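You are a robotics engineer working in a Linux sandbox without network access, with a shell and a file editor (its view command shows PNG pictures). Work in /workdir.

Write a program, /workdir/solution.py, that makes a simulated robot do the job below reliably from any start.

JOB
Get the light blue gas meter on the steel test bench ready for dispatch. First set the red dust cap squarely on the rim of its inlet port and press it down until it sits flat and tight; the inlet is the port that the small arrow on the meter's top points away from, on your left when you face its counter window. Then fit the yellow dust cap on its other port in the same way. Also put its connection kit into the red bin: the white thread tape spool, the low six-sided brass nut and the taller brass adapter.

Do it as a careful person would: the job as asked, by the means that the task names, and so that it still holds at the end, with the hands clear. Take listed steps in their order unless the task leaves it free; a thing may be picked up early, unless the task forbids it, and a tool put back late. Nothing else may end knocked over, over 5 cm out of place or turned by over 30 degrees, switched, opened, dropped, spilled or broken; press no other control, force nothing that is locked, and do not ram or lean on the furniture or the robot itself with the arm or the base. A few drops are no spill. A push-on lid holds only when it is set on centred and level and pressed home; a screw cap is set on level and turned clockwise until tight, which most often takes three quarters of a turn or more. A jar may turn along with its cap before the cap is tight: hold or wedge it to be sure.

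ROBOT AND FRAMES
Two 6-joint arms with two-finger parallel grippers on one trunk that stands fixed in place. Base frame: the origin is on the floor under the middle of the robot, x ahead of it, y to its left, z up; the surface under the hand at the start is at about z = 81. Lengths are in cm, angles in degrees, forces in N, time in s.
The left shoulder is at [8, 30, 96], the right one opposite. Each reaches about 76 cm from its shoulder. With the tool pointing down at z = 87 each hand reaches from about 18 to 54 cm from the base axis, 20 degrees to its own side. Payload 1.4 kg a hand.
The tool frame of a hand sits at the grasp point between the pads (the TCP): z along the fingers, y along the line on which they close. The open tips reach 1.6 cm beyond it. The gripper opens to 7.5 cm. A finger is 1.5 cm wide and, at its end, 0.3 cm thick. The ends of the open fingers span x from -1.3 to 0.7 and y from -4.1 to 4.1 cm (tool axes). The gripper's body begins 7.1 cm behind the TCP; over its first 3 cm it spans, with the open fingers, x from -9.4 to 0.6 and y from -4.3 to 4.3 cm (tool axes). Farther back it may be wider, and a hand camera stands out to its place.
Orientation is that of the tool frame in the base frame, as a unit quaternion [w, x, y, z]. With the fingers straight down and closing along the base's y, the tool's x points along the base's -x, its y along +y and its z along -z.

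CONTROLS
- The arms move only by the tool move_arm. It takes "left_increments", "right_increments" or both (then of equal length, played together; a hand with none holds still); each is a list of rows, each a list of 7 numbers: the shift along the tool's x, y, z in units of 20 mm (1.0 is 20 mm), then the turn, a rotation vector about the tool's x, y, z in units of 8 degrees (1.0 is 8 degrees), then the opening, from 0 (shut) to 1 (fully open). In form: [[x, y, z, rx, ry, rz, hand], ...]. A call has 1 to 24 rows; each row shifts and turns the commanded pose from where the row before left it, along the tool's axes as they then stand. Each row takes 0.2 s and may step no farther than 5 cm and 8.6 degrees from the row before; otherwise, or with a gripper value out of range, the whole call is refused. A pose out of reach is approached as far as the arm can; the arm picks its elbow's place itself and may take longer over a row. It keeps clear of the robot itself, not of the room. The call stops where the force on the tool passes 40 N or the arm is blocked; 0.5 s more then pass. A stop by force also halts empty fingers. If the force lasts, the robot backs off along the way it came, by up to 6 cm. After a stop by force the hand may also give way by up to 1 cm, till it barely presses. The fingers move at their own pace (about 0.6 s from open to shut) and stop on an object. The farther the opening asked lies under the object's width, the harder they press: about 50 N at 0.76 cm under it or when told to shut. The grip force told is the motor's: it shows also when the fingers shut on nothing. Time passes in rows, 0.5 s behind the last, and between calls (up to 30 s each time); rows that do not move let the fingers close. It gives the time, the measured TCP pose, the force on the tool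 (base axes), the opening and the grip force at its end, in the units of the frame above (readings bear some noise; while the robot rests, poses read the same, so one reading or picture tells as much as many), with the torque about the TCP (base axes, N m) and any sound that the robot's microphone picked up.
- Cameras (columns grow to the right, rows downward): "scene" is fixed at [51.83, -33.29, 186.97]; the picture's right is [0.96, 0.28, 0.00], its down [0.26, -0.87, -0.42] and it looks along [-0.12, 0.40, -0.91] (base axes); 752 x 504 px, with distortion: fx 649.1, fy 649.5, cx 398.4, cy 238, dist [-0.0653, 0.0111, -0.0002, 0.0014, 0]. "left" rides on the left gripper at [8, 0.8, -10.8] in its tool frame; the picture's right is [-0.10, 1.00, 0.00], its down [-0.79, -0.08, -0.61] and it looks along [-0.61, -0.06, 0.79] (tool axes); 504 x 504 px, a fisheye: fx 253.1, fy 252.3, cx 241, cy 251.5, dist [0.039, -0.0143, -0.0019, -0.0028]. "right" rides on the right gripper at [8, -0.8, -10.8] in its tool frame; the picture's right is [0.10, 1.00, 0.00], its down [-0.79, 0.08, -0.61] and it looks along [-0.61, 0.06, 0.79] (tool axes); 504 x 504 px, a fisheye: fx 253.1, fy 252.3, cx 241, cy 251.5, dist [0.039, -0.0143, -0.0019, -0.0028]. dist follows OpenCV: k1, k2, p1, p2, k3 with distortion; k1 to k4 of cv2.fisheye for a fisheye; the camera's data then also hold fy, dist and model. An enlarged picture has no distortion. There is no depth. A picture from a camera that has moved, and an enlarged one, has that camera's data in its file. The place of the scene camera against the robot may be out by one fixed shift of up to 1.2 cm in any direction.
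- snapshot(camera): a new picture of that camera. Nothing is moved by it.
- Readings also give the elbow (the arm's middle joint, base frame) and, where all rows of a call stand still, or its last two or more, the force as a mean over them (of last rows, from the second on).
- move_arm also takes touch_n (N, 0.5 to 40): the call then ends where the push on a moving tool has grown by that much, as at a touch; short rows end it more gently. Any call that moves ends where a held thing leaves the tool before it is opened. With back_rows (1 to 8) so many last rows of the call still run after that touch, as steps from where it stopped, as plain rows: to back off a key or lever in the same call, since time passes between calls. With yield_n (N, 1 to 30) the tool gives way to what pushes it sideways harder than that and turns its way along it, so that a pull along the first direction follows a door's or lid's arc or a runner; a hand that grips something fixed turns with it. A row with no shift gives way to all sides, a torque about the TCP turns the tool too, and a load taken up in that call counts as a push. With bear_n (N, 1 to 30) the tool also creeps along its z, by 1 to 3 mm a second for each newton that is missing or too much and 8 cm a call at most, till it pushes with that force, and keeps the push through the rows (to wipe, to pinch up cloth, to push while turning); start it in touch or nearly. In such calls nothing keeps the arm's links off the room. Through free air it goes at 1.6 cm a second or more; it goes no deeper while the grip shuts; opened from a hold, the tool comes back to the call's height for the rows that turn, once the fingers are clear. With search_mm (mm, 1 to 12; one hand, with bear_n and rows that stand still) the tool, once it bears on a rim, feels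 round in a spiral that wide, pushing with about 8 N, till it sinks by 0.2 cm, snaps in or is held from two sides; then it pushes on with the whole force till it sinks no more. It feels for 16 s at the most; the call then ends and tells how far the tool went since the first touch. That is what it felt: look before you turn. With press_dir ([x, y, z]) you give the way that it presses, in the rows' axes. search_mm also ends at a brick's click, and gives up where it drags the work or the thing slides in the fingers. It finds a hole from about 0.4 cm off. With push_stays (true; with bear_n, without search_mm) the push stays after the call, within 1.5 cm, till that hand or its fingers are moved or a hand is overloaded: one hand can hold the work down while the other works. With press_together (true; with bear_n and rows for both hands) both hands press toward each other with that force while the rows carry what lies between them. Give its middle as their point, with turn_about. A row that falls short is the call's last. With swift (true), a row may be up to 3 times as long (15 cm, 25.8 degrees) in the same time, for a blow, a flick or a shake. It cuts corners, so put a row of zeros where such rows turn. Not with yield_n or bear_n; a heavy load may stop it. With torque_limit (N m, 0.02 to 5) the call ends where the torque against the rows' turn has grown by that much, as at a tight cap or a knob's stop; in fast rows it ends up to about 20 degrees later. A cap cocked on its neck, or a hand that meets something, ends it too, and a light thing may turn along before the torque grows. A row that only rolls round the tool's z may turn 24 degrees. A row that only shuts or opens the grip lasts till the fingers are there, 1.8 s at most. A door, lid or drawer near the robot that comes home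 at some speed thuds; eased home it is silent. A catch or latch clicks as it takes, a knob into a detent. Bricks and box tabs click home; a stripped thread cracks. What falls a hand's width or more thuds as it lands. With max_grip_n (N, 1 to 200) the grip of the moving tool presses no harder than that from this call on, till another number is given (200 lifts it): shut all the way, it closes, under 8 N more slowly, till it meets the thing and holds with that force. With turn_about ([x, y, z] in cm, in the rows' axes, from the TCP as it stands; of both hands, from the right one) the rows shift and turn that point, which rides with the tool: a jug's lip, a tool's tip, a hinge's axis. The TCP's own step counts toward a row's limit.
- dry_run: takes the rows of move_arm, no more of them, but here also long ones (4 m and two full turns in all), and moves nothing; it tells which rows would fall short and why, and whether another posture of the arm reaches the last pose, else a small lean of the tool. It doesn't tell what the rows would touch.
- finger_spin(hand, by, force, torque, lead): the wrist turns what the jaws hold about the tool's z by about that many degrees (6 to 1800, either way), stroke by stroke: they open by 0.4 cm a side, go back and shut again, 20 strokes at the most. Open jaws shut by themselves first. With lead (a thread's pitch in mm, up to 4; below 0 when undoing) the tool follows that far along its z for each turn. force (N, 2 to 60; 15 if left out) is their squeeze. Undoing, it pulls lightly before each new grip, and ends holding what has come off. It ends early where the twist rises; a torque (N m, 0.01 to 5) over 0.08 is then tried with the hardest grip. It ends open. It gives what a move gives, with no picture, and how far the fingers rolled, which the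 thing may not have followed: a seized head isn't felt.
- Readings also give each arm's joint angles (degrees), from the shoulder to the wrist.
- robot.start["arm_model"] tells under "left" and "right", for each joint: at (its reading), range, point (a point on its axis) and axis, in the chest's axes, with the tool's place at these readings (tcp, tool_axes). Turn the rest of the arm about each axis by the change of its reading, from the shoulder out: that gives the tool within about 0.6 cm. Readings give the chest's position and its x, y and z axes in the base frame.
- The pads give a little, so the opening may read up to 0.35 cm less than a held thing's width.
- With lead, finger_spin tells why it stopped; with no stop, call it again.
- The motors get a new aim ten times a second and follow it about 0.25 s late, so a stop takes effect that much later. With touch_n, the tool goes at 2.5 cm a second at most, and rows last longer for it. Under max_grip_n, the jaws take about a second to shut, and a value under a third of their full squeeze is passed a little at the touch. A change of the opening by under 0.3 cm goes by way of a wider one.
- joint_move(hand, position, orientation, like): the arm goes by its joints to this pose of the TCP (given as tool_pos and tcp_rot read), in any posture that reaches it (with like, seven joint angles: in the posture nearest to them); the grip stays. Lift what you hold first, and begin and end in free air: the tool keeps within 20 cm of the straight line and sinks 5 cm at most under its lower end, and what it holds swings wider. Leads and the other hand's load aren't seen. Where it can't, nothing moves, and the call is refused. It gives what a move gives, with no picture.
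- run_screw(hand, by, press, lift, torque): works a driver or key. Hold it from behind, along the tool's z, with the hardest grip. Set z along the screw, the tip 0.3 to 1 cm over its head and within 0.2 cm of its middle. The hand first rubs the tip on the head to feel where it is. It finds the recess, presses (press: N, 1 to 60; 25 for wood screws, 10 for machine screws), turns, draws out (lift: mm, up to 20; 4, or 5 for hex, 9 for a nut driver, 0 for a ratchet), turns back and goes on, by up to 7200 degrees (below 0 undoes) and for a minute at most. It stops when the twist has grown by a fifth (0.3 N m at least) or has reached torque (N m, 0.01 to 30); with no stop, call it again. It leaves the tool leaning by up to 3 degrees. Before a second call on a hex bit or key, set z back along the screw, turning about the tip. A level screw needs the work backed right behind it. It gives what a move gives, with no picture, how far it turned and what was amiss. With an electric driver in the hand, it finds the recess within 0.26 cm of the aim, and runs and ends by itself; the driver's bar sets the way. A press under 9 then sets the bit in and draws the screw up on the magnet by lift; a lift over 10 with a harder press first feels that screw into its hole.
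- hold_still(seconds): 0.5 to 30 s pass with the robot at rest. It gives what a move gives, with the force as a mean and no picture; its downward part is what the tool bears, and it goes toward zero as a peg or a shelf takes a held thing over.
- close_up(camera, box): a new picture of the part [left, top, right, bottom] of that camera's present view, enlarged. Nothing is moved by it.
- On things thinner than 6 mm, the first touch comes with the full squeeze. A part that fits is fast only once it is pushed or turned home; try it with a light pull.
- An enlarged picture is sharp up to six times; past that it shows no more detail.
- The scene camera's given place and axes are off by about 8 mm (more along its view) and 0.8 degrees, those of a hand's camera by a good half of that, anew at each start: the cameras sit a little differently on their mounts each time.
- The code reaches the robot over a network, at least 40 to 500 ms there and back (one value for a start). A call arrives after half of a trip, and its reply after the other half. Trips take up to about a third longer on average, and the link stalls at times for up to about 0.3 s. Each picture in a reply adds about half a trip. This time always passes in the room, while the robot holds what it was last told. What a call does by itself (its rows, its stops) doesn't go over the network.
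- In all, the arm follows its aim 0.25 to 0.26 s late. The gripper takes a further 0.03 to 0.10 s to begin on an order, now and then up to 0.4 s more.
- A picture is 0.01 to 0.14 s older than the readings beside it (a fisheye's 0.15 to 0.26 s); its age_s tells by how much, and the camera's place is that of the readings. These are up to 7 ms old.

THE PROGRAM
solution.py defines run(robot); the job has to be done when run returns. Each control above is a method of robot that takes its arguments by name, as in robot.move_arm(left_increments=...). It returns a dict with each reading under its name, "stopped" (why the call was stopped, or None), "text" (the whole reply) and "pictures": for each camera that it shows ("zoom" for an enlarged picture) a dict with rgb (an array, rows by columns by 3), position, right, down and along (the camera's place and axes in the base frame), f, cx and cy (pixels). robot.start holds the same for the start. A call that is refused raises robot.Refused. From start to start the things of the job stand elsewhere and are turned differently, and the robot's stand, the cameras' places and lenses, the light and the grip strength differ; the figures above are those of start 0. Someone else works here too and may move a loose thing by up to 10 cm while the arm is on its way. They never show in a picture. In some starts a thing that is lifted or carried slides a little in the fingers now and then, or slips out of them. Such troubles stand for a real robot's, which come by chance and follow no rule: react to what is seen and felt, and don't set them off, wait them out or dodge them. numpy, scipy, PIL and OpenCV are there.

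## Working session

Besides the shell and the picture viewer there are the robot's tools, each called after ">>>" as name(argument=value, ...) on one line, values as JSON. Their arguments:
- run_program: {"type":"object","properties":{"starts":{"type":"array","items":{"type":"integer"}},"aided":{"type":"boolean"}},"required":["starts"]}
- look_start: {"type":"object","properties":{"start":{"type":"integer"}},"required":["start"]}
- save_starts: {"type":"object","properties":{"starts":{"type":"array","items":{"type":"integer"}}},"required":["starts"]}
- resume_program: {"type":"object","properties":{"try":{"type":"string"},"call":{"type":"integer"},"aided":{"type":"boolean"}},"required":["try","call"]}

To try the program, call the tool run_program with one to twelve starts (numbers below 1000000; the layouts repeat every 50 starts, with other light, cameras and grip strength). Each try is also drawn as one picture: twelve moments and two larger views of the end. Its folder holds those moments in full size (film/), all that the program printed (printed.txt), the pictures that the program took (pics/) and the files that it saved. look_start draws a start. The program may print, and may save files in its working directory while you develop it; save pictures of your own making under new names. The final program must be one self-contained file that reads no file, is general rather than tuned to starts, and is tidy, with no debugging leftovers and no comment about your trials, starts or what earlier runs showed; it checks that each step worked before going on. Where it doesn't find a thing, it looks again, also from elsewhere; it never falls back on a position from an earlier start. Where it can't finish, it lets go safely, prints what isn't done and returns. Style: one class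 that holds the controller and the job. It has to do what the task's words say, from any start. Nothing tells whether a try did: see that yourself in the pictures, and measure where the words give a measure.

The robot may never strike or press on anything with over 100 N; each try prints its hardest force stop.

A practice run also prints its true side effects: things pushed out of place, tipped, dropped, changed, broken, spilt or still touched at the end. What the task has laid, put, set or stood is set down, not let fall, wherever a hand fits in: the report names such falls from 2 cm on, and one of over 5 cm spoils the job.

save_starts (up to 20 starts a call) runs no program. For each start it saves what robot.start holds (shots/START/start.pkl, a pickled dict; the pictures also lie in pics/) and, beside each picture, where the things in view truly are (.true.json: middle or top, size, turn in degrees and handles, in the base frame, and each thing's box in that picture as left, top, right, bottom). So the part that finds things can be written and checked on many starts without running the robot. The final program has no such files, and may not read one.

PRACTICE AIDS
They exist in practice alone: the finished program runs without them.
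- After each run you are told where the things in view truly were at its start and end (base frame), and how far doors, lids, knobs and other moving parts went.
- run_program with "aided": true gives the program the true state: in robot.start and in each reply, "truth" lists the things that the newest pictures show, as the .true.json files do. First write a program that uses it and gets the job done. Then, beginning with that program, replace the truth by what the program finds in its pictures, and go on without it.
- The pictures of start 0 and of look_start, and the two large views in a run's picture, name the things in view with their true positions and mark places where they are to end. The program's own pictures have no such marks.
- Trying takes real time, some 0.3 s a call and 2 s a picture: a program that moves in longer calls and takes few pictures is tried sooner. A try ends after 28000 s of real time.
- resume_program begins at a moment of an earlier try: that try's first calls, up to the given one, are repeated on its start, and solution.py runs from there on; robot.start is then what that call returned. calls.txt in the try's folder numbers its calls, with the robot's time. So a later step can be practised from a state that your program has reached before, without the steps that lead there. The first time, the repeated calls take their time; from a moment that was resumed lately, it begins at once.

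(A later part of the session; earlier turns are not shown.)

```bash
cd /workdir && cat src/a_head.py src/b_camera.py src/c_shapes.py src/d_models.py
```

```text
"""Cap both ports of the light blue gas meter and put its connection kit into the red bin.

Lengths are in cm, angles in degrees and forces in N, in the base frame unless said otherwise.
"""
from collections import namedtuple
from types import SimpleNamespace

import cv2
import numpy as np
from scipy.ndimage import map_coordinates
from scipy.optimize import least_squares
from scipy.spatial.transform import Rotation

UP = np.array([0.0, 0.0, 1.0])
SIDE = {'left': 1.0, 'right': -1.0}
PLAN_CELL = 0.2  # cm per pixel of a plan view
ATTEMPTS = 5

CAPS = {'red cap': 'inlet', 'yellow cap': 'outlet'}
KIT = ('tape', 'nut', 'adapter')
LOOKALIKES = ('yellow cap', 'nut', 'adapter')
BENCH = 81.0
METER_HEIGHT = 24.57  # from the bench to the feet of the ports
PORTS = {'inlet': -6.5, 'outlet': 6.5}  # along the meter's arrow
RIM = 3.43  # over a port's foot
SKIRT = 1.2  # how far a cap sinks over the rim
BIN_FLOOR = 0.4
BIN_WALLS = (  # x, y, half size and height, in the bin's own frame
    (-5.55, 0, (0.2, 7.9), 8), (5.55, 0, (0.2, 7.9), 8), (0, 7.75, (5.7, 0.2), 8), (0, 7.1, (5.5, 0.5), 7),
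    (0, -7.6, (5.7, 0.3), 4.6), (-5.1, -7.75, (0.5, 0.2), 8), (5.1, -7.75, (0.5, 0.2), 8))
DROPS = {0: 0, 0.7: -0.3, 1.4: -0.55, 2.8: -1.5}  # heights for letting go where the hand is cramped, and their merit
HIGHEST_RELEASE = 4.4  # over the bin's foot
LEANS = np.array([-4, 0, 4, 8])  # by which a thing may be off upright as it is set down
LEAST_ROOM = -0.2
NO_GOOD = -99.0

FULL_OPENING = 7.5
PARKED = np.array([23.0, 47, 99])  # these places are for the left hand; the right one's are mirrored
CLEAR = np.array([33.0, 36, 97])
LOOKOUTS = (((33, 32, 105), 20, 0), ((34, 12, 120), 45, -20), ((34, 46, 105), 20, 10))  # place, tilt, heading
TILTS = np.arange(10, 86, 2.5)
HEADINGS = np.arange(-90, 91, 5)

Grip = namedtuple('Grip', 'width height period')  # height of the fingertips; the headings that meet flat faces


# ---------------------------------------------------------------- rotations

def turn(axis, degrees):
    """Rotation about the x, y or z axis (0, 1, 2); an array of angles gives a stack."""
    angle = np.radians(degrees)
    i, j = (axis + 1) % 3, (axis + 2) % 3
    matrix = np.zeros(np.shape(angle) + (3, 3))
    matrix[..., axis, axis] = 1
    matrix[..., i, i] = matrix[..., j, j] = np.cos(angle)
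    matrix[..., j, i], matrix[..., i, j] = np.sin(angle), -np.sin(angle)
    return matrix


def to_vector(matrix):
    return Rotation.from_matrix(matrix).as_rotvec(degrees=True)


def to_matrix(vector):
    return Rotation.from_rotvec(vector, degrees=True).as_matrix()


def attitude(tilt, heading):
    """Tool axes with the fingers raised by tilt from straight down toward heading, closing level."""
    return turn(2, heading) @ turn(1, 180 - tilt)


def heading_of(frames):
    """The level direction in which a tilted tool points."""
    return unit(np.cross(frames[..., 1], UP))


def length(vectors):
    return np.linalg.norm(vectors, axis=-1)


def unit(vectors):
    return vectors / (length(vectors)[..., None] + 1e-9)


def wrap(degrees, period=360):
    return (degrees + period / 2) % period - period / 2


# ---------------------------------------------------------------- cameras

def make_view(picture):
    u, _, vt = np.linalg.svd(np.array([picture['right'], picture['down'], picture['along']], float).T)
    return SimpleNamespace(
        rgb=picture['rgb'].astype(np.float32), eye=np.array(picture['position'], float), axes=u @ vt,
        focal=np.array([picture['f'], picture.get('fy', picture['f'])]), centre=np.array([picture['cx'], picture['cy']]),
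        fisheye=picture.get('model') == 'fisheye', dist=np.array(picture.get('dist', [0] * 5), float))


def project(view, points):
    x, y, z = np.moveaxis((points - view.eye) @ view.axes, -1, 0)
    k = view.dist
    if view.fisheye:
        radius = np.hypot(x, y) + 1e-9
        angle = np.arctan2(radius, z)
        gain = angle * np.polyval([*k[3::-1], 1], np.minimum(angle ** 2, 2.0)) / radius
        return np.stack([x * gain, y * gain], -1) * view.focal + view.centre
    u, v = x / np.maximum(z, 1e-3), y / np.maximum(z, 1e-3)
    square = np.minimum(u * u + v * v, 1.5)
    gain = np.polyval([k[4], k[1], k[0], 1], square)
    return np.stack([u * gain + 2 * k[2] * u * v + k[3] * (square + 2 * u * u),
                     v * gain + 2 * k[3] * u * v + k[2] * (square + 2 * v * v)], -1) * view.focal + view.centre


def sight_line(view, pixel):
    """Unit direction in which a pixel looks."""
    flat = (np.asarray(pixel, float) - view.centre) / view.focal
    if view.fisheye:
        angle = radius = length(flat) + 1e-9
        for _ in range(8):
            angle = radius / np.polyval([*view.dist[3::-1], 1], angle ** 2)
        return view.axes @ np.append(flat * np.sin(angle) / radius, np.cos(angle))
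    return view.axes @ unit(np.append(cv2.undistortPoints(flat.reshape(1, 1, 2), np.eye(3), view.dist), 1))


def sample(image, pixels):
    pixels = pixels.astype(np.float32)
    return cv2.remap(image, pixels[..., 0], pixels[..., 1], cv2.INTER_LINEAR, borderMode=cv2.BORDER_REPLICATE)


def inside(view, pixels, border=2):
    return np.all((pixels >= border) & (pixels < np.array(view.rgb.shape[1::-1]) - border), -1)


def white_balance(rgb):
    """Channel gains that make the commonest colour of a wide picture, steel and concrete, grey."""
    pixels = rgb[::3, ::3].reshape(-1, 3)
    pixels = pixels[(pixels.min(1) > 50) & (pixels.max(1) < 240)]
    gains = 1 / np.median(pixels / pixels.mean(1, keepdims=True), axis=0)
    return gains.astype(np.float32)


def tint(rgb, colour):
    """How far each pixel has the colour, from 0 to 1."""
    red, green, blue = np.moveaxis(rgb, -1, 0)
    top = rgb.max(-1) + 12
    if colour == 'red':
        amount = (red - 1.6 * green + 0.6 * np.minimum(green, blue)) / top / 0.35
    elif colour == 'yellow':
        amount = np.minimum(np.minimum(red, green) - blue, 2 * (green - blue) - 0.7 * (red - blue)) / top / 0.25
    elif colour == 'blue':
        amount = np.minimum(blue - red, 3 * (blue - green) + 8) / top / 0.16
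    else:
        amount = rgb.min(-1) / 200
    return np.clip(amount, 0, 1).astype(np.float32)


# ---------------------------------------------------------------- shapes of the things

def part(corners, profile, coloured=slice(None), at=(0, 0), ceiling=np.inf):
    """A solid whose level sections are scaled copies of a convex polygon.

    The profile lists (scale, height) from the bottom outward, up the outside and inward over the top;
    coloured picks those of its segments that have the thing's colour; ceiling cuts corners short.
    """
    corners, profile = np.array(corners, float), np.array(profile, float)
    rings = np.dstack([profile[:, None, :1] * corners + at, np.minimum(np.repeat(profile[:, 1:], len(corners), 1), ceiling)])
    following = np.roll(rings, -1, 1)
    sides = np.roll(corners, -1, 0) - corners
    normals = unit(np.cross(np.c_[sides, np.zeros(len(sides))], rings[1:] + following[1:] - rings[:-1] - following[:-1]))
    walls = sides[:, ::-1] * [1, -1]
    colours = np.zeros(len(profile) - 1)
    colours[coloured] = 1
    grain = np.array([profile[:, 0].max(), profile[:, 1].max()]) / 200
    section = cv2.fillPoly(np.zeros((206, 206), np.uint8), [np.rint(profile / grain + 2).astype(np.int32)], 1)
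    section[:, :3] = section[:, 3:4]
    return SimpleNamespace(rings=rings, normals=normals, colours=colours, at=np.array(at), grain=grain,
                           middles=(rings[1:] + following[1:] + rings[:-1] + following[:-1]) / 4,
                           walls=walls / np.sum(walls * corners, 1, keepdims=True),
                           section=cv2.erode(section, np.ones((5, 5), np.uint8)))


def polygon(sides):
    angles = np.arange(sides) * 2 * np.pi / sides
    return np.c_[np.cos(angles), np.sin(angles)]


def outline(parts, eye, spacing):
    """Points on the edges that show from eye, all in the thing's own frame.

    Returns the points, the edges' directions, a point on the face beside each, and by how much
    more that face has the thing's colour than what lies across the edge.
    """
    edges = []
    for solid in parts:
        rings, normals, middles = solid.rings, solid.normals, solid.middles
        facing = np.sum(normals * (eye - middles), -1) > 0
        colours = solid.colours[:, None] * facing
        faces = np.dstack([facing, colours, normals, middles])
        level = rings[1:-1], np.roll(rings, -1, 1)[1:-1], faces[:-1], faces[1:]
        upright = rings[:-1], rings[1:], np.roll(faces, 1, 1), faces
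        for start, end, one, other in (level, upright):
            crease = (np.sum(one[..., 2:5] * other[..., 2:5], -1) < 0.75) | (one[..., 1] != other[..., 1])
            shown = (one[..., 0] != other[..., 0]) | (crease & (one[..., 0] > 0))
            beside = np.where(one[..., :1] > 0, one[..., 5:], other[..., 5:])
            contrast = (one[..., 1] - other[..., 1]) * np.where(one[..., 0] > 0, 1, -1)
            edges.append(np.dstack([start, end - start, beside, contrast])[shown])
    edges = np.vstack(edges)
    ends = np.cumsum(length(edges[:, 3:6]))
    marks = np.arange(spacing / 2, ends[-1], spacing)
    index = np.searchsorted(ends, marks)
    edges = edges[index]
    directions = unit(edges[:, 3:6])
    points = edges[:, :3] + edges[:, 3:6] - directions * (ends[index] - marks)[:, None]
    depth = length(np.ptp(points, axis=0))
    rays = points[:, None] + unit(eye - points)[:, None] * np.linspace(0.02, 1, 100)[:, None] ** 1.3 * depth
    seen = np.ones(len(points), bool)
    for solid in parts:
        scale = ((rays[..., :2] - solid.at) @ solid.walls.T).max(-1)
        cells = np.clip(np.rint(np.dstack([scale, rays[..., 2]]) / solid.grain + 2), 0, 205).astype(int)
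        seen &= ~solid.section[cells[..., 1], cells[..., 0]].any(1)
    return points[seen], directions[seen], edges[seen, 6:9], edges[seen, 9]


def shape(parts, colour, spacing, half, height, period=0, support=0.45, grip=None):
    """A thing's model. It looks the same when turned by period; 0 stands for round.

    Support is the share of its outline that must lie on edges of a picture for it to count as seen.
    Rotation and shift lead from its resting frame to its parts.
    """
    return SimpleNamespace(parts=parts, colour=colour, spacing=spacing, half=half, height=height, period=period,
                           support=support, grip=grip, rotation=np.eye(3), shift=np.zeros(3))


def upside_down(model, grip):
    return SimpleNamespace(**vars(model) | dict(grip=grip, rotation=turn(0, 180), shift=UP * model.height))


def on_side(model, radius):
    """The model lying on a side that is a radius from its axis."""
    half = max(model.half[0], model.height / 2)
    return SimpleNamespace(**vars(model) | dict(
        half=(half + 0.3,) * 2, height=2 * radius, period=360, grip=Grip(2 * half, radius - 1.2, 90),
        rotation=turn(0, 90), shift=np.array([0, model.height / 2, radius])))


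def port_part(x, threaded=False):
    """A port from the meter's top to its rim: blue boss and neck, then the steel thread."""
    crests = [ring for z in np.linspace(1.88, 3.35, 7) for ring in ((1.48, z - 0.08), (1.66, z))]
    profile = [(0, 0), (2.39, 0), (2.06, 0.61), (1.7, 0.82), (1.7, 1.67), *(crests if threaded else []),
               (1.61, 3.5), (1.21, 3.5), (1.21, 2.0)]
    return part(polygon(14)[:, ::-1] * [-1, 1], np.array(profile) * 0.98, coloured=slice(4), at=(x, 0))


def cap_part(z=0.0, **options):
    profile = np.array([(0, 0), (2.15, 0), (2.15, 1.43), (2.1, 1.55), (1.98, 1.6), (0, 1.6)])
    return part(polygon(48), profile + [0, z], **options)


def bin_part():
    """A tapered tray with rounded corners, whose wall is cut down to a lip at the -y end."""
    side = np.array([(4.6, -7.9), (4.7, -7.9), (5.2, -7.9), (5.54, -7.76), (5.68, -7.4),
                     (5.68, 7.4), (5.54, 7.76), (5.2, 7.9)])
    corners = np.vstack([side, side[::-1] * [-1, 1]])
    return part(corners, [(0, 0), (0.957, 0), (1, 8), (0.955, 8), (0.912, BIN_FLOOR), (0, BIN_FLOOR)],
                ceiling=np.where(np.abs(corners[:, 0]) < 4.65, 4.45, 8))


def meter_shape(capped):
    """The meter is known by its two ports, with the caps that are on them."""
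    parts = [port_part(x) for x in PORTS.values()]
    parts += [cap_part(RIM - SKIRT, coloured=slice(0), at=(PORTS[port], 0)) for port in capped]
    return shape(parts, 'blue', 0.35, (10, 7), 3.5, 360 if len(capped) == 1 else 180, support=0.55)


SHAPES = {
    'red cap': shape([cap_part()], 'red', 0.2, (2.15, 2.15), 1.6, grip=Grip(4.3, 0.2, 0)),
    'yellow cap': shape([cap_part()], 'yellow', 0.2, (2.15, 2.15), 1.6, grip=Grip(4.3, 0.2, 0)),
    'tape': shape([part(polygon(32), [(1.15, 0), (2.68, 0), (2.68, 0.2), (2.4, 0.2), (2.4, 1.3), (2.68, 1.3),
                                      (2.68, 1.5), (1.15, 1.5), (1.15, 0)])],
                  'white', 0.25, (2.7, 2.7), 1.5, grip=Grip(5.4, 0.2, 0)),
    'nut': shape([part(polygon(6), [(1.6, 0), (2.2, 0), (2.2, 1.7), (2.1, 1.8), (1.6, 1.8), (1.6, 0)])],
                 'yellow', 0.2, (2.2, 2.2), 1.8, 60, grip=Grip(3.9, 0.3, 60)),
    'adapter': shape([part(polygon(16), [(0, 0), (1.48, 0), (1.48, 1.58), (0, 1.58)]),
                      part(polygon(6), [(0, 1.58), (2.0, 1.58), (2.0, 2.33), (1.8, 2.48), (0, 2.48)]),
                      part(polygon(16), [(0, 2.48), (1.03, 2.48), (1.03, 4.0), (0.8, 4.0), (0.8, 2.48)])],
                     'yellow', 0.2, (2.0, 2.0), 4.0, 60, grip=Grip(2.2, 2.7, 0)),
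    'bin': shape([bin_part()], 'red', 0.7, (6, 8), 8, 360, support=0.35),
    'meter': meter_shape([]),
    'port': shape([port_part(0, threaded=True)], 'blue', 0.12, (2.4, 2.4), 3.5, support=0.4),
}
UPSET_SHAPES = {  # the other ways in which a thing may come to rest
    **{cap: [upside_down(SHAPES[cap], SHAPES[cap].grip), on_side(SHAPES[cap], 2.15)] for cap in CAPS},
    'tape': [on_side(SHAPES['tape'], 2.7)],
    'nut': [on_side(SHAPES['nut'], 1.9)],
    'adapter': [upside_down(SHAPES['adapter'], Grip(3.0, 2.7, 0)), on_side(SHAPES['adapter'], 1.73)],
}
```

```bash
cd /workdir && cat src/e_fit.py src/e_spot.py src/f_arm.py
```

```text
# ---------------------------------------------------------------- fitting shapes to pictures

def drawn(view, shape, origin, axes):
    """A shape's outline at a pose: points, their pixels, normals toward the face beside them, contrasts."""
    origin, axes = origin + axes @ shape.shift, axes @ shape.rotation
    points, directions, beside, contrast = outline(shape.parts, (view.eye - origin) @ axes, shape.spacing)
    points = points @ axes.T + origin
    pixels = project(view, points)
    normals = unit(project(view, points + 0.05 * directions @ axes.T) - pixels)[:, ::-1] * [1, -1]
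    toward = np.sum(normals * (project(view, beside @ axes.T + origin) - pixels), -1)
    return points, pixels, normals * np.where(toward < 0, -1, 1)[:, None], contrast


def slopes(view, colour, blur):
    """Gradients of the three channels and of the colour's tint, as two images of four channels."""
    smooth = cv2.GaussianBlur(view.rgb, (0, 0), blur)
    image = np.dstack([np.sqrt(smooth + 10), cv2.GaussianBlur(tint(view.rgb, colour), (0, 0), blur)])
    return [cv2.Sobel(image, cv2.CV_32F, *order) * blur / 8 for order in ((1, 0), (0, 1))]


def edge_strength(dx, dy, normal_x, normal_y):
    """Strength of an edge across a normal, from 0 to 1, and the signed rise of the tint along it."""
    across, along = dx * normal_x + dy * normal_y, dx * normal_y - dy * normal_x
    plain = np.maximum(length(across[..., :3]) - 1.5 * length(along[..., :3]) - 0.03, 0)
    rise = np.sign(across[..., 3]) * np.maximum(np.abs(across[..., 3]) - np.abs(along[..., 3]), 0)
    return plain / (plain + 0.25), rise / (np.abs(rise) + 0.15)


def search(view, shape, poses, reach):
    """Slide the outline of each pose over the picture by up to reach cm; returns the moved poses, best first."""
    distance = length(poses[0][0] - view.eye)
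    step = max(1.0, view.focal[0] / distance * shape.spacing * 0.3)
    small = [cv2.resize(image, None, fx=1 / step, fy=1 / step, interpolation=cv2.INTER_AREA)
             for image in slopes(view, shape.colour, 0.7 * step)]
    span = min(int(reach * view.focal[0] / distance / step) + 1, max(small[0].shape) // 2)
    maps = [[np.pad(layer, 2 * span) for layer in edge_strength(*small, *normal)]
            for normal in polygon(16).astype(np.float32)]
    found = []
    for origin, axes in poses:
        _, pixels, normals, contrast = drawn(view, shape, origin, axes)
        cells = np.rint((pixels + 0.5) / step - 0.5).astype(int) + span
        bins = np.rint(np.arctan2(normals[:, 1], normals[:, 0]) * 8 / np.pi).astype(int) % 16
        total = np.zeros((2 * span + 1,) * 2, np.float32)
        for (u, v), (plain, rise), sign in zip(cells, (maps[b] for b in bins), contrast):
            if 0 <= u < plain.shape[1] - 2 * span and 0 <= v < plain.shape[0] - 2 * span:
                window = np.s_[v:v + 2 * span + 1, u:u + 2 * span + 1]
                total += plain[window] + sign * rise[window] if sign else plain[window]
        _, score, _, peak = cv2.minMaxLoc(total / len(cells))
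        ray = sight_line(view, project(view, origin) + (np.array(peak) - span) * step)
        found.append((score, view.eye + ray * length(origin - view.eye), axes))
    return [(origin, axes) for _, origin, axes in sorted(found, key=lambda entry: -entry[0])]


def refine(view, shape, origin, axes, lean):
    """Pull the outline onto the picture's edges. The pose may lean by about lean degrees from where it began.

    Returns the pose, its covariance (shift, then turn) and the share of the outline that lies on an edge.
    """
    first_origin, first_axes = origin, axes
    scale = view.focal[0] / length(origin - view.eye)
    spread = np.array([2, 2, 2, lean, lean, 8 if shape.period else 0.01])
    for width in (1.0, 0.7, 0.5, 0.35, 0.25, 0.2, 0.2):
        width = max(2.5, width * shape.spacing * scale)
        dx, dy = slopes(view, shape.colour, max(0.8, width / 5))
        points, pixels, normals, contrast = drawn(view, shape, origin, axes)
        offsets = np.linspace(-width, width, 41)
        lines = pixels[:, None] + normals[:, None] * offsets[:, None]
        plain, rise = edge_strength(sample(dx, lines), sample(dy, lines), normals[:, :1, None], normals[:, 1:, None])
        strength = (plain + contrast[:, None] * rise) * inside(view, lines)
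        peaks = (strength >= np.roll(strength, 1, 1)) & (strength >= np.roll(strength, -1, 1))
        peaks[:, [0, -1]] = False
        appeal = strength * peaks * np.exp(-0.5 * (offsets / width) ** 2)
        gaps, support = offsets[appeal.argmax(1)], np.clip(appeal.max(1) / 0.4, 0, 1)
        moves = [np.broadcast_to(axis, points.shape) for axis in np.eye(3)]
        moves += [np.cross(np.radians(axis), points - origin) for axis in axes.T]
        jacobian = np.stack([np.sum((project(view, points + 0.01 * m) - pixels) * normals, 1) * 100 for m in moves], 1)
        drift = np.r_[origin - first_origin, to_vector(first_axes.T @ axes)]
        noise = np.hypot(0.5, 0.02 * scale) * np.sqrt(len(points) / 10)
        change = np.zeros(6)
        for _ in range(6):
            weights = support / (1 + ((gaps - jacobian @ change) / (0.25 * width)) ** 2) / noise ** 2
            covariance = np.linalg.inv(jacobian.T @ (weights[:, None] * jacobian) + np.diag(spread ** -2.0))
            change = covariance @ (jacobian.T @ (weights * gaps) - drift / spread ** 2)
        origin, axes = origin + change[:3], axes @ to_matrix(change[3:])
    hits = support * (np.abs(gaps - jacobian @ change) < 0.5 * width)
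    shown = inside(view, pixels)
    return SimpleNamespace(shape=shape, origin=origin, axes=axes, covariance=covariance, shown=shown.mean(),
                           points=points[shown], hits=hits[shown], support=hits.sum() / max(shown.sum(), 1))


def best_fit(view, shape, poses, reach, lean):
    """The best supported of the fits that begin near these poses."""
    fits = [refine(view, shape, *pose, lean) for pose in search(view, shape, poses, reach)[:3]]
    return max(fits, key=lambda fit: fit.support)


def both_ports(view, shape, fit, lean):
    """Improve a weak fit of the meter by rolling it about the line of sight and by swinging it about either port.

    Its support is then little above the weaker port's.
    """

    def judged(fit):
        ends = (fit.points - fit.origin) @ fit.axes[:, 0] > 0
        fit.support = min(fit.support, *(fit.hits[end].sum() / max(end.sum(), 1) + 0.15 for end in (ends, ~ends)))
        return fit

    def rolled(fit):
        ray = fit.origin - view.eye
        return [(view.eye + ray * r, to_matrix(unit(ray) * roll) @ turn(2, yaw) @ fit.axes)
                for r in (0.93, 1, 1.07) for roll in (-6, -3, 0, 3, 6) for yaw in (-10, -5, 0, 5, 10)], 2.0

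    def swung(fit):
        return [(fit.origin + found * fit.axes[:, 0] - wanted * axes[:, 0], axes) for found in PORTS.values()
                for wanted in PORTS.values() for axes in turn(2, np.arange(0, shape.period, 4))], 0.8

    fits = [judged(fit)]
    for vary in (rolled, swung, rolled) if lean > 1 else (swung,):
        if fits[-1].hits.mean() > 0.22 and max(fit.support for fit in fits) < 0.67:
            start = fits[0] if vary is swung else fits[-1]
            fits.append(judged(best_fit(view, shape, *vary(start), lean)))
    return max(fits, key=lambda fit: fit.support)

# ---------------------------------------------------------------- reading pictures

def blurred(plan, radius):
    return cv2.GaussianBlur(plan, (0, 0), radius / PLAN_CELL)


def spots(view, shape, level, count):
    """Places where a thing whose origin is at this level may stand, the likeliest first."""
    x, y = np.meshgrid(np.arange(28, 88, PLAN_CELL), np.arange(-65, 70, PLAN_CELL))
    pixels = project(view, np.dstack([x, y, np.full_like(x, level + 0.6 * shape.height)]))
    seen = inside(view, pixels)
    plan = sample(view.rgb, pixels)
    radius = min(shape.half)
    if shape.colour == 'white':
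        grey = blurred(plan.mean(-1), 0.14)
        slope = cv2.Sobel(grey, cv2.CV_32F, 1, 0) + 1j * cv2.Sobel(grey, cv2.CV_32F, 0, 1)
        doubled = slope ** 2 / (np.abs(slope) ** 2 + 12 ** 2) * seen
        offset = np.add.outer(1j * np.arange(-16, 17), np.arange(-16, 17)) * PLAN_CELL + 1e-6
        rings = sum(np.exp(-0.5 * ((np.abs(offset) - r) / 0.22) ** 2) for r in (radius, 0.43 * radius))
        kernel = rings / rings.sum() * (offset / np.abs(offset)) ** 2
        score = cv2.filter2D(doubled.real, -1, kernel.real) + cv2.filter2D(doubled.imag, -1, kernel.imag)
    else:
        amount = tint(plan, shape.colour) * seen
        reach = int((length(shape.half) + 1.2) / PLAN_CELL)
        ring = cv2.circle(np.zeros((2 * reach + 1,) * 2, np.uint8), (reach, reach), reach, 1)
        core = blurred(amount, 0.6 * radius)
        score = core * (1 - 0.75 * cv2.dilate(blurred(amount, 0.25 * radius), ring))
    score = np.ascontiguousarray(score * seen)
    places = []
    for _ in range(count):
        _, best, _, (column, row) = cv2.minMaxLoc(score)
        if best < 0.08:
            break
        places.append(np.array([x[row, column], y[row, column], level]))
        cv2.circle(score, (column, row), int(1.6 * radius / PLAN_CELL), 0, -1)
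    return places


def arrow_match(view, origin, yaw):
    """How much better the mark 'IN >' on the meter's top reads along yaw than against it."""
    x, y = np.meshgrid(np.arange(-60, 61) / 20, np.arange(-32, 33) / 20)
    grey = sample(view.rgb, project(view, origin + np.dstack([x, y, 0 * x]) @ turn(2, yaw).T)).mean(-1)
    strokes = [[(-1.65, -0.5), (-1.65, 0.5)], [(-1.2, -0.5), (-1.2, 0.5), (-0.35, -0.5), (-0.35, 0.5)],
               [(0.95, 0.38), (1.75, 0), (0.95, -0.38)]]
    mark = np.full((41, 97), 255, np.uint8)
    cv2.polylines(mark, [np.rint(np.array(stroke) * 20 + [48, 20]).astype(np.int32) for stroke in strokes], False, 0, 3)
    mark = cv2.GaussianBlur(mark.astype(np.float32), (0, 0), 1.5)
    along, against = (cv2.matchTemplate(grey, m.copy(), cv2.TM_CCOEFF_NORMED).max() for m in (mark, mark[::-1, ::-1]))
    return along - against


def arrow_hidden(fit):
    """Whether a port of the fitted meter stands between the camera and the mark on its top."""
    eye = (fit.view.eye - fit.origin) @ fit.axes
    marks = np.array([[-1.8, 0, 0], [1.8, 0, 0]])
    rays = marks + unit(eye - marks) * np.arange(0, 12, 0.3)[:, None, None]
    return distance_to([solid((x, 0), (2.2, 2.2), 0, 3.9, corner=2.2) for x in PORTS.values()], rays).min() < 0.2


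def lip_match(view, origin, yaw):
    """Positive if the bin's low lip is at its -y end, going by whether its farther end has a wall above the lip."""
    axes = turn(2, yaw)
    away = np.sign((origin - view.eye) @ axes)
    x, z = np.meshgrid(np.linspace(-1, 3.5, 10), np.linspace(5.8, 7.2, 5))
    wall = origin + (np.dstack([x, np.full_like(x, 7.7), z]) * [*away[:2], 1]) @ axes.T
    return away[1] * (tint(sample(view.rgb, project(view, wall)), 'red').mean() - 0.5)


def front_edge(view, near):
    """The x of the first long, sharp line across the way from a thing on the bench to the robot; None if none shows."""
    back, across = np.meshgrid(np.arange(0, 32, 0.15), np.arange(-16, 16, 0.4))
    lines = []
    for slant in np.linspace(-0.12, 0.12, 17):
        pixels = project(view, np.dstack([near[0] - back + slant * across, near[1] + across, 0 * back + near[2]]))
        steps = np.abs(cv2.Sobel(np.sqrt(sample(view.rgb, pixels).mean(-1) + 10), cv2.CV_32F, 1, 0))
        sharp = cv2.dilate(steps, np.ones((1, 3))) > 2.0
        seen = inside(view, pixels)
        lines.append((sharp & seen).sum(0) / np.maximum(seen.sum(0), 35))
    found = np.flatnonzero(np.max(lines, 0) > 0.62)
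    return near[0] - back[0, found[0]] - 0.3 if len(found) else None


def mount_error(view):
    """Shift that puts a hand camera, given in the tool frame, where the dark outline of the open fingers says it is."""
    corners = np.array([(-2.77, 3.75, -1.5), (-0.46, 3.75, 1.47), (0.65, 3.75, 1.47), (0.65, 4.03, 1.47),
                        (0.65, 4.5, -1.2), (0.65, 4.93, -2.2)])
    finger = np.linspace(corners[:-1], corners[1:], 9)[1:-1].reshape(-1, 3)
    fingers = np.vstack([finger, finger * [1, -1, 1]])
    grey = view.rgb.mean(-1)
    dark = np.uint8(grey < np.percentile(grey, [15, 55]).mean())
    depth = cv2.distanceTransform(dark, cv2.DIST_L2, 0) - cv2.distanceTransform(1 - dark, cv2.DIST_L2, 0) - dark + 0.5

    def misfit(shift):
        return map_coordinates(depth, project(view, fingers - shift).T[::-1], order=1, mode='nearest')

    shift = np.zeros(3)
    for pixels in (30, 6, 1):
        shift = least_squares(misfit, shift, loss='cauchy', f_scale=pixels, x_scale=0.1).x
    return shift if np.median(np.abs(misfit(shift))) < 2 else None

# ---------------------------------------------------------------- the arms and their room

JOINT_LOW = np.array([-140, -88, 14, -88, 2, -118])
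JOINT_HIGH = np.array([140, 118, 175, 88, 178, 118])
JOINT_RESERVE = np.array([5, 5, 20, 6, 8, 8])
STIFFNESS = np.array([80, 80, 80, 10, 10, 10])  # N m per radian
FRICTION = np.array([0.16, 0.6, 0.2, 0.14, 0.22, 0.2])  # by how much a command leads a joint that just moves
MOST_LEAD = np.array([1.0, 2.0, 2.6, 2.5, 1.5, 1.5])  # beyond that, against something that the hand touches
WRIST_TO_TCP = np.array([4.4, 0, 16.63])
PAD = np.array([-0.1, 0, 0.8])  # the middle of the pads' ends
TIP_CORNER = np.array([0.65, 0, 1.6])  # the corner of the fingertips that is lowest when the tool is tilted


def forward(hand, joints):
    """Tool pose for six joint angles (or a stack of them), with each joint's axis and a point on it."""
    s = SIDE[hand]
    q = np.moveaxis(joints, -1, 0)
    frame = turn(2, -s * q[0])
    point = np.broadcast_to([6, 30 * s, 96], frame.shape[:-1])
    axes, points = [-s * frame[..., 2]], [point]
    for link, axis, sign, angle in (([2, 0, 0], 1, 1, q[1]), ([0, 0, 26.4], 1, 1, q[2]), ([-6, 0, 24.5], 1, 1, q[3]),
                                    ([0, 0, 7.4], 0, -s, q[4] - 90), ([0, 0, 0], 2, -s, q[5])):
        point = point + frame @ link
        axes.append(sign * frame[..., axis])
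        points.append(point)
        frame = frame @ turn(axis, sign * angle)
    return point + frame @ WRIST_TO_TCP, frame, np.stack(axes, -2), np.stack(points, -2)


def inverse(hand, position, frame):
    """Joint angles for a tool pose (or a stack of them); a pose out of reach gives a stretched elbow."""
    s = SIDE[hand]
    x, y, z = np.moveaxis(position - frame @ WRIST_TO_TCP - [6, 30 * s, 96], -1, 0)
    azimuth = np.degrees(np.arctan2(y, x))
    wrist = turn(2, -azimuth) @ frame
    pitch = np.arctan2(wrist[..., 0, 2], wrist[..., 2, 2]) % (2 * np.pi)
    yaw, roll = -np.arcsin(wrist[..., 1, 2]), np.arctan2(wrist[..., 1, 0], wrist[..., 1, 1])
    out, up = np.hypot(x, y) - 2 - 7.4 * np.sin(pitch), z - 7.4 * np.cos(pitch)
    bend = np.arccos(np.clip((out ** 2 + up ** 2 - 26.4 ** 2 - 25.22 ** 2) / (2 * 26.4 * 25.22), -1, 1))
    shoulder = np.arctan2(out, up) - np.arctan2(25.22 * np.sin(bend), 26.4 + 25.22 * np.cos(bend))
    shoulder, elbow = np.degrees(shoulder), np.degrees(bend) + 13.76
    return np.stack([-s * azimuth, shoulder, elbow, np.degrees(pitch) - shoulder - elbow,
                     90 - s * np.degrees(yaw), -s * np.degrees(roll)], -1)


def reachable(joints, reserve=1.0):
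    return np.all((joints > JOINT_LOW + reserve * JOINT_RESERVE) & (joints < JOINT_HIGH - reserve * 6), -1)


def slant(hand, positions, frames, height):
    """The level step back, for each cm of rise, that a tool needs to get this much higher within reach."""
    steps = -0.9 * heading_of(frames)
    for share in (0.6, 0.3, 0):
        step = -share * heading_of(frames)
        fits = reachable(inverse(hand, positions + height * (UP + step), frames), 0.8)
        steps = np.where(fits[..., None], step, steps)
    return steps


def hand_spheres(hand, opening):
    """Spheres (x, y, z, radius) in the tool frame that stand for the gripper and its camera."""
    chains = [[(-4.4, 0, -10.5, 3.2), (-4.4, 0, -16.6, 3.7)],
              [(1, 0, -12.1, 0.7), (8, 0.8 * SIDE[hand], -12.1, 0.7)], [(8.8, 0.9 * SIDE[hand], -11.8, 1.6)] * 2]
    for s in (1, -1):
        sections = [(0.15, 1.45, 0.15), (0.3, 0, 0.3), (0.65, -2, 0.65), (1.1, -4, 1.1), (2.3, -6.3, 1.3)]
        for edge in ([0.5, 0.35, 0, -0.45, -0.6], [-0.45, -1.8, -3.5, -5.2, -8.2]):
            chains.append([(x, s * (opening / 2 + y), z, r) for x, (y, z, r) in zip(edge, sections)])
        chains.append([(-0.6, s * (opening / 2 + 2.3), -6.3, 1.3), (-8.2, s * (opening / 2 + 2.3), -6.3, 1.3)])
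        chains.append([(-0.3, 0, -8, 0.9), (-0.3, s * 3.4, -8, 0.9), (-0.3, s * 3.4, -10, 0.9), (-8.5, s * 3.4, -9, 0.9)])
    spheres = []
    for chain in map(np.array, chains):
        for a, b in zip(chain, chain[1:]):
            spheres.append(np.linspace(a, b, int(length(b - a) / max(0.9, 1.3 * a[3])) + 1, endpoint=False))
        spheres.append(chain[-1:])
    return np.vstack(spheres)


def load_spheres(held):
    """The same for a thing in the hand."""
    return np.array([[*(held.offset + held.axis * z), held.shape.half[0]] for z in (0.3, held.shape.height - 0.3)])


def solid(centre, half, low, high, yaw=0.0, corner=0.0):
    """An upright box with rounded corners, as an obstacle."""
    return np.array([*centre[:2], (low + high) / 2, half[0] - corner, half[1] - corner, (high - low) / 2, yaw, corner])


def distance_to(solids, points):
    nearest = np.full(points.shape[:-1], 99, np.float32)
    px, py, pz = np.moveaxis(points.astype(np.float32), -1, 0)
    for x, y, z, half_x, half_y, half_z, yaw, corner in np.array(solids, np.float32):
        cos, sin = np.cos(np.radians(yaw)), np.sin(np.radians(yaw))
        u, v = np.abs((px - x) * cos + (py - y) * sin) - half_x, np.abs((py - y) * cos - (px - x) * sin) - half_y
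        out = np.hypot(np.maximum(u, 0), np.maximum(v, 0)) + np.minimum(np.maximum(u, v), 0) - corner
        up = np.abs(pz - z) - half_z
        nearest = np.minimum(nearest, np.hypot(np.maximum(out, 0), np.maximum(up, 0)) + np.minimum(np.maximum(out, up), 0))
    return nearest


def clearance(hand, joints, spheres, solids):
    """Least distance of the spheres, the wrist's motor and the forearm from the solids for each set of joint angles."""
    position, frame, axes, points = forward(hand, joints)
    elbow, wrist, middle = np.moveaxis(points[..., 2:5, :], -2, 0)
    out = SIDE[hand] * axes[..., 4, :]
    links = [*np.linspace(elbow, wrist, 6), middle + 3.5 * out, middle + 7 * out, (wrist + middle) / 2 + 4.5 * out]
    centres = np.concatenate([position[..., None, :] + spheres[:, :3] @ np.swapaxes(frame, -1, -2), np.stack(links, -2)], -2)
    return (distance_to(solids, centres) - np.r_[spheres[:, 3], [4.5] * 6, [3.6] * 3]).min(-1)


def joint_path(waypoints, step):
    """Joint angles along straight legs between waypoints, the tool moving about step cm from one to the next."""
    legs = []
    for a, b in zip(waypoints, waypoints[1:]):
        travel = length((b - a) * [0.9, 0.9, 0.75, 0.45, 0.35, 0.3])
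        legs.append(np.linspace(a, b, int(travel / step) + 2)[1:])
    return np.vstack(legs)


def plan_path(hand, start, goal, spheres, solids, margin, least_x):
    """Waypoints of a short way that keeps the margin and stays beyond least_x, as far as its ends do; None if none is found."""
    ends = np.array([start, goal])
    gaps, places = clearance(hand, ends, spheres, solids), forward(hand, ends)[0]

    def free(waypoints):
        path = joint_path(waypoints, 2.0)
        track = forward(hand, path)[0]
        needed = np.minimum(margin, (gaps - 0.3 + 0.3 * length(track[:, None] - places)).min(1))
        return track[:, 0].min() > min(least_x, *places[:, 0] - 1) and np.all(clearance(hand, path, spheres, solids) > needed)

    if free(ends):
        return ends
    generator = np.random.default_rng(0)
    for count, spread in ((1, 8), (1, 16), (2, 12), (1, 30), (2, 25), (2, 40)):
        shares = np.sort(generator.random((400, count, 1)), 1)
        vias = start + shares * (goal - start) + generator.normal(0, spread, (400, count, 6)) * [0.7, 1, 1, 1, 0.5, 0.2]
        vias = vias[reachable(vias, 0.5).all(1) & (clearance(hand, vias, spheres, solids) > margin).all(1)]
        routes = [np.vstack([start, via, goal]) for via in vias]
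        for route in sorted(routes, key=lambda route: len(joint_path(route, 1.0)))[:80]:
            if free(route):
                return route
    return None
```

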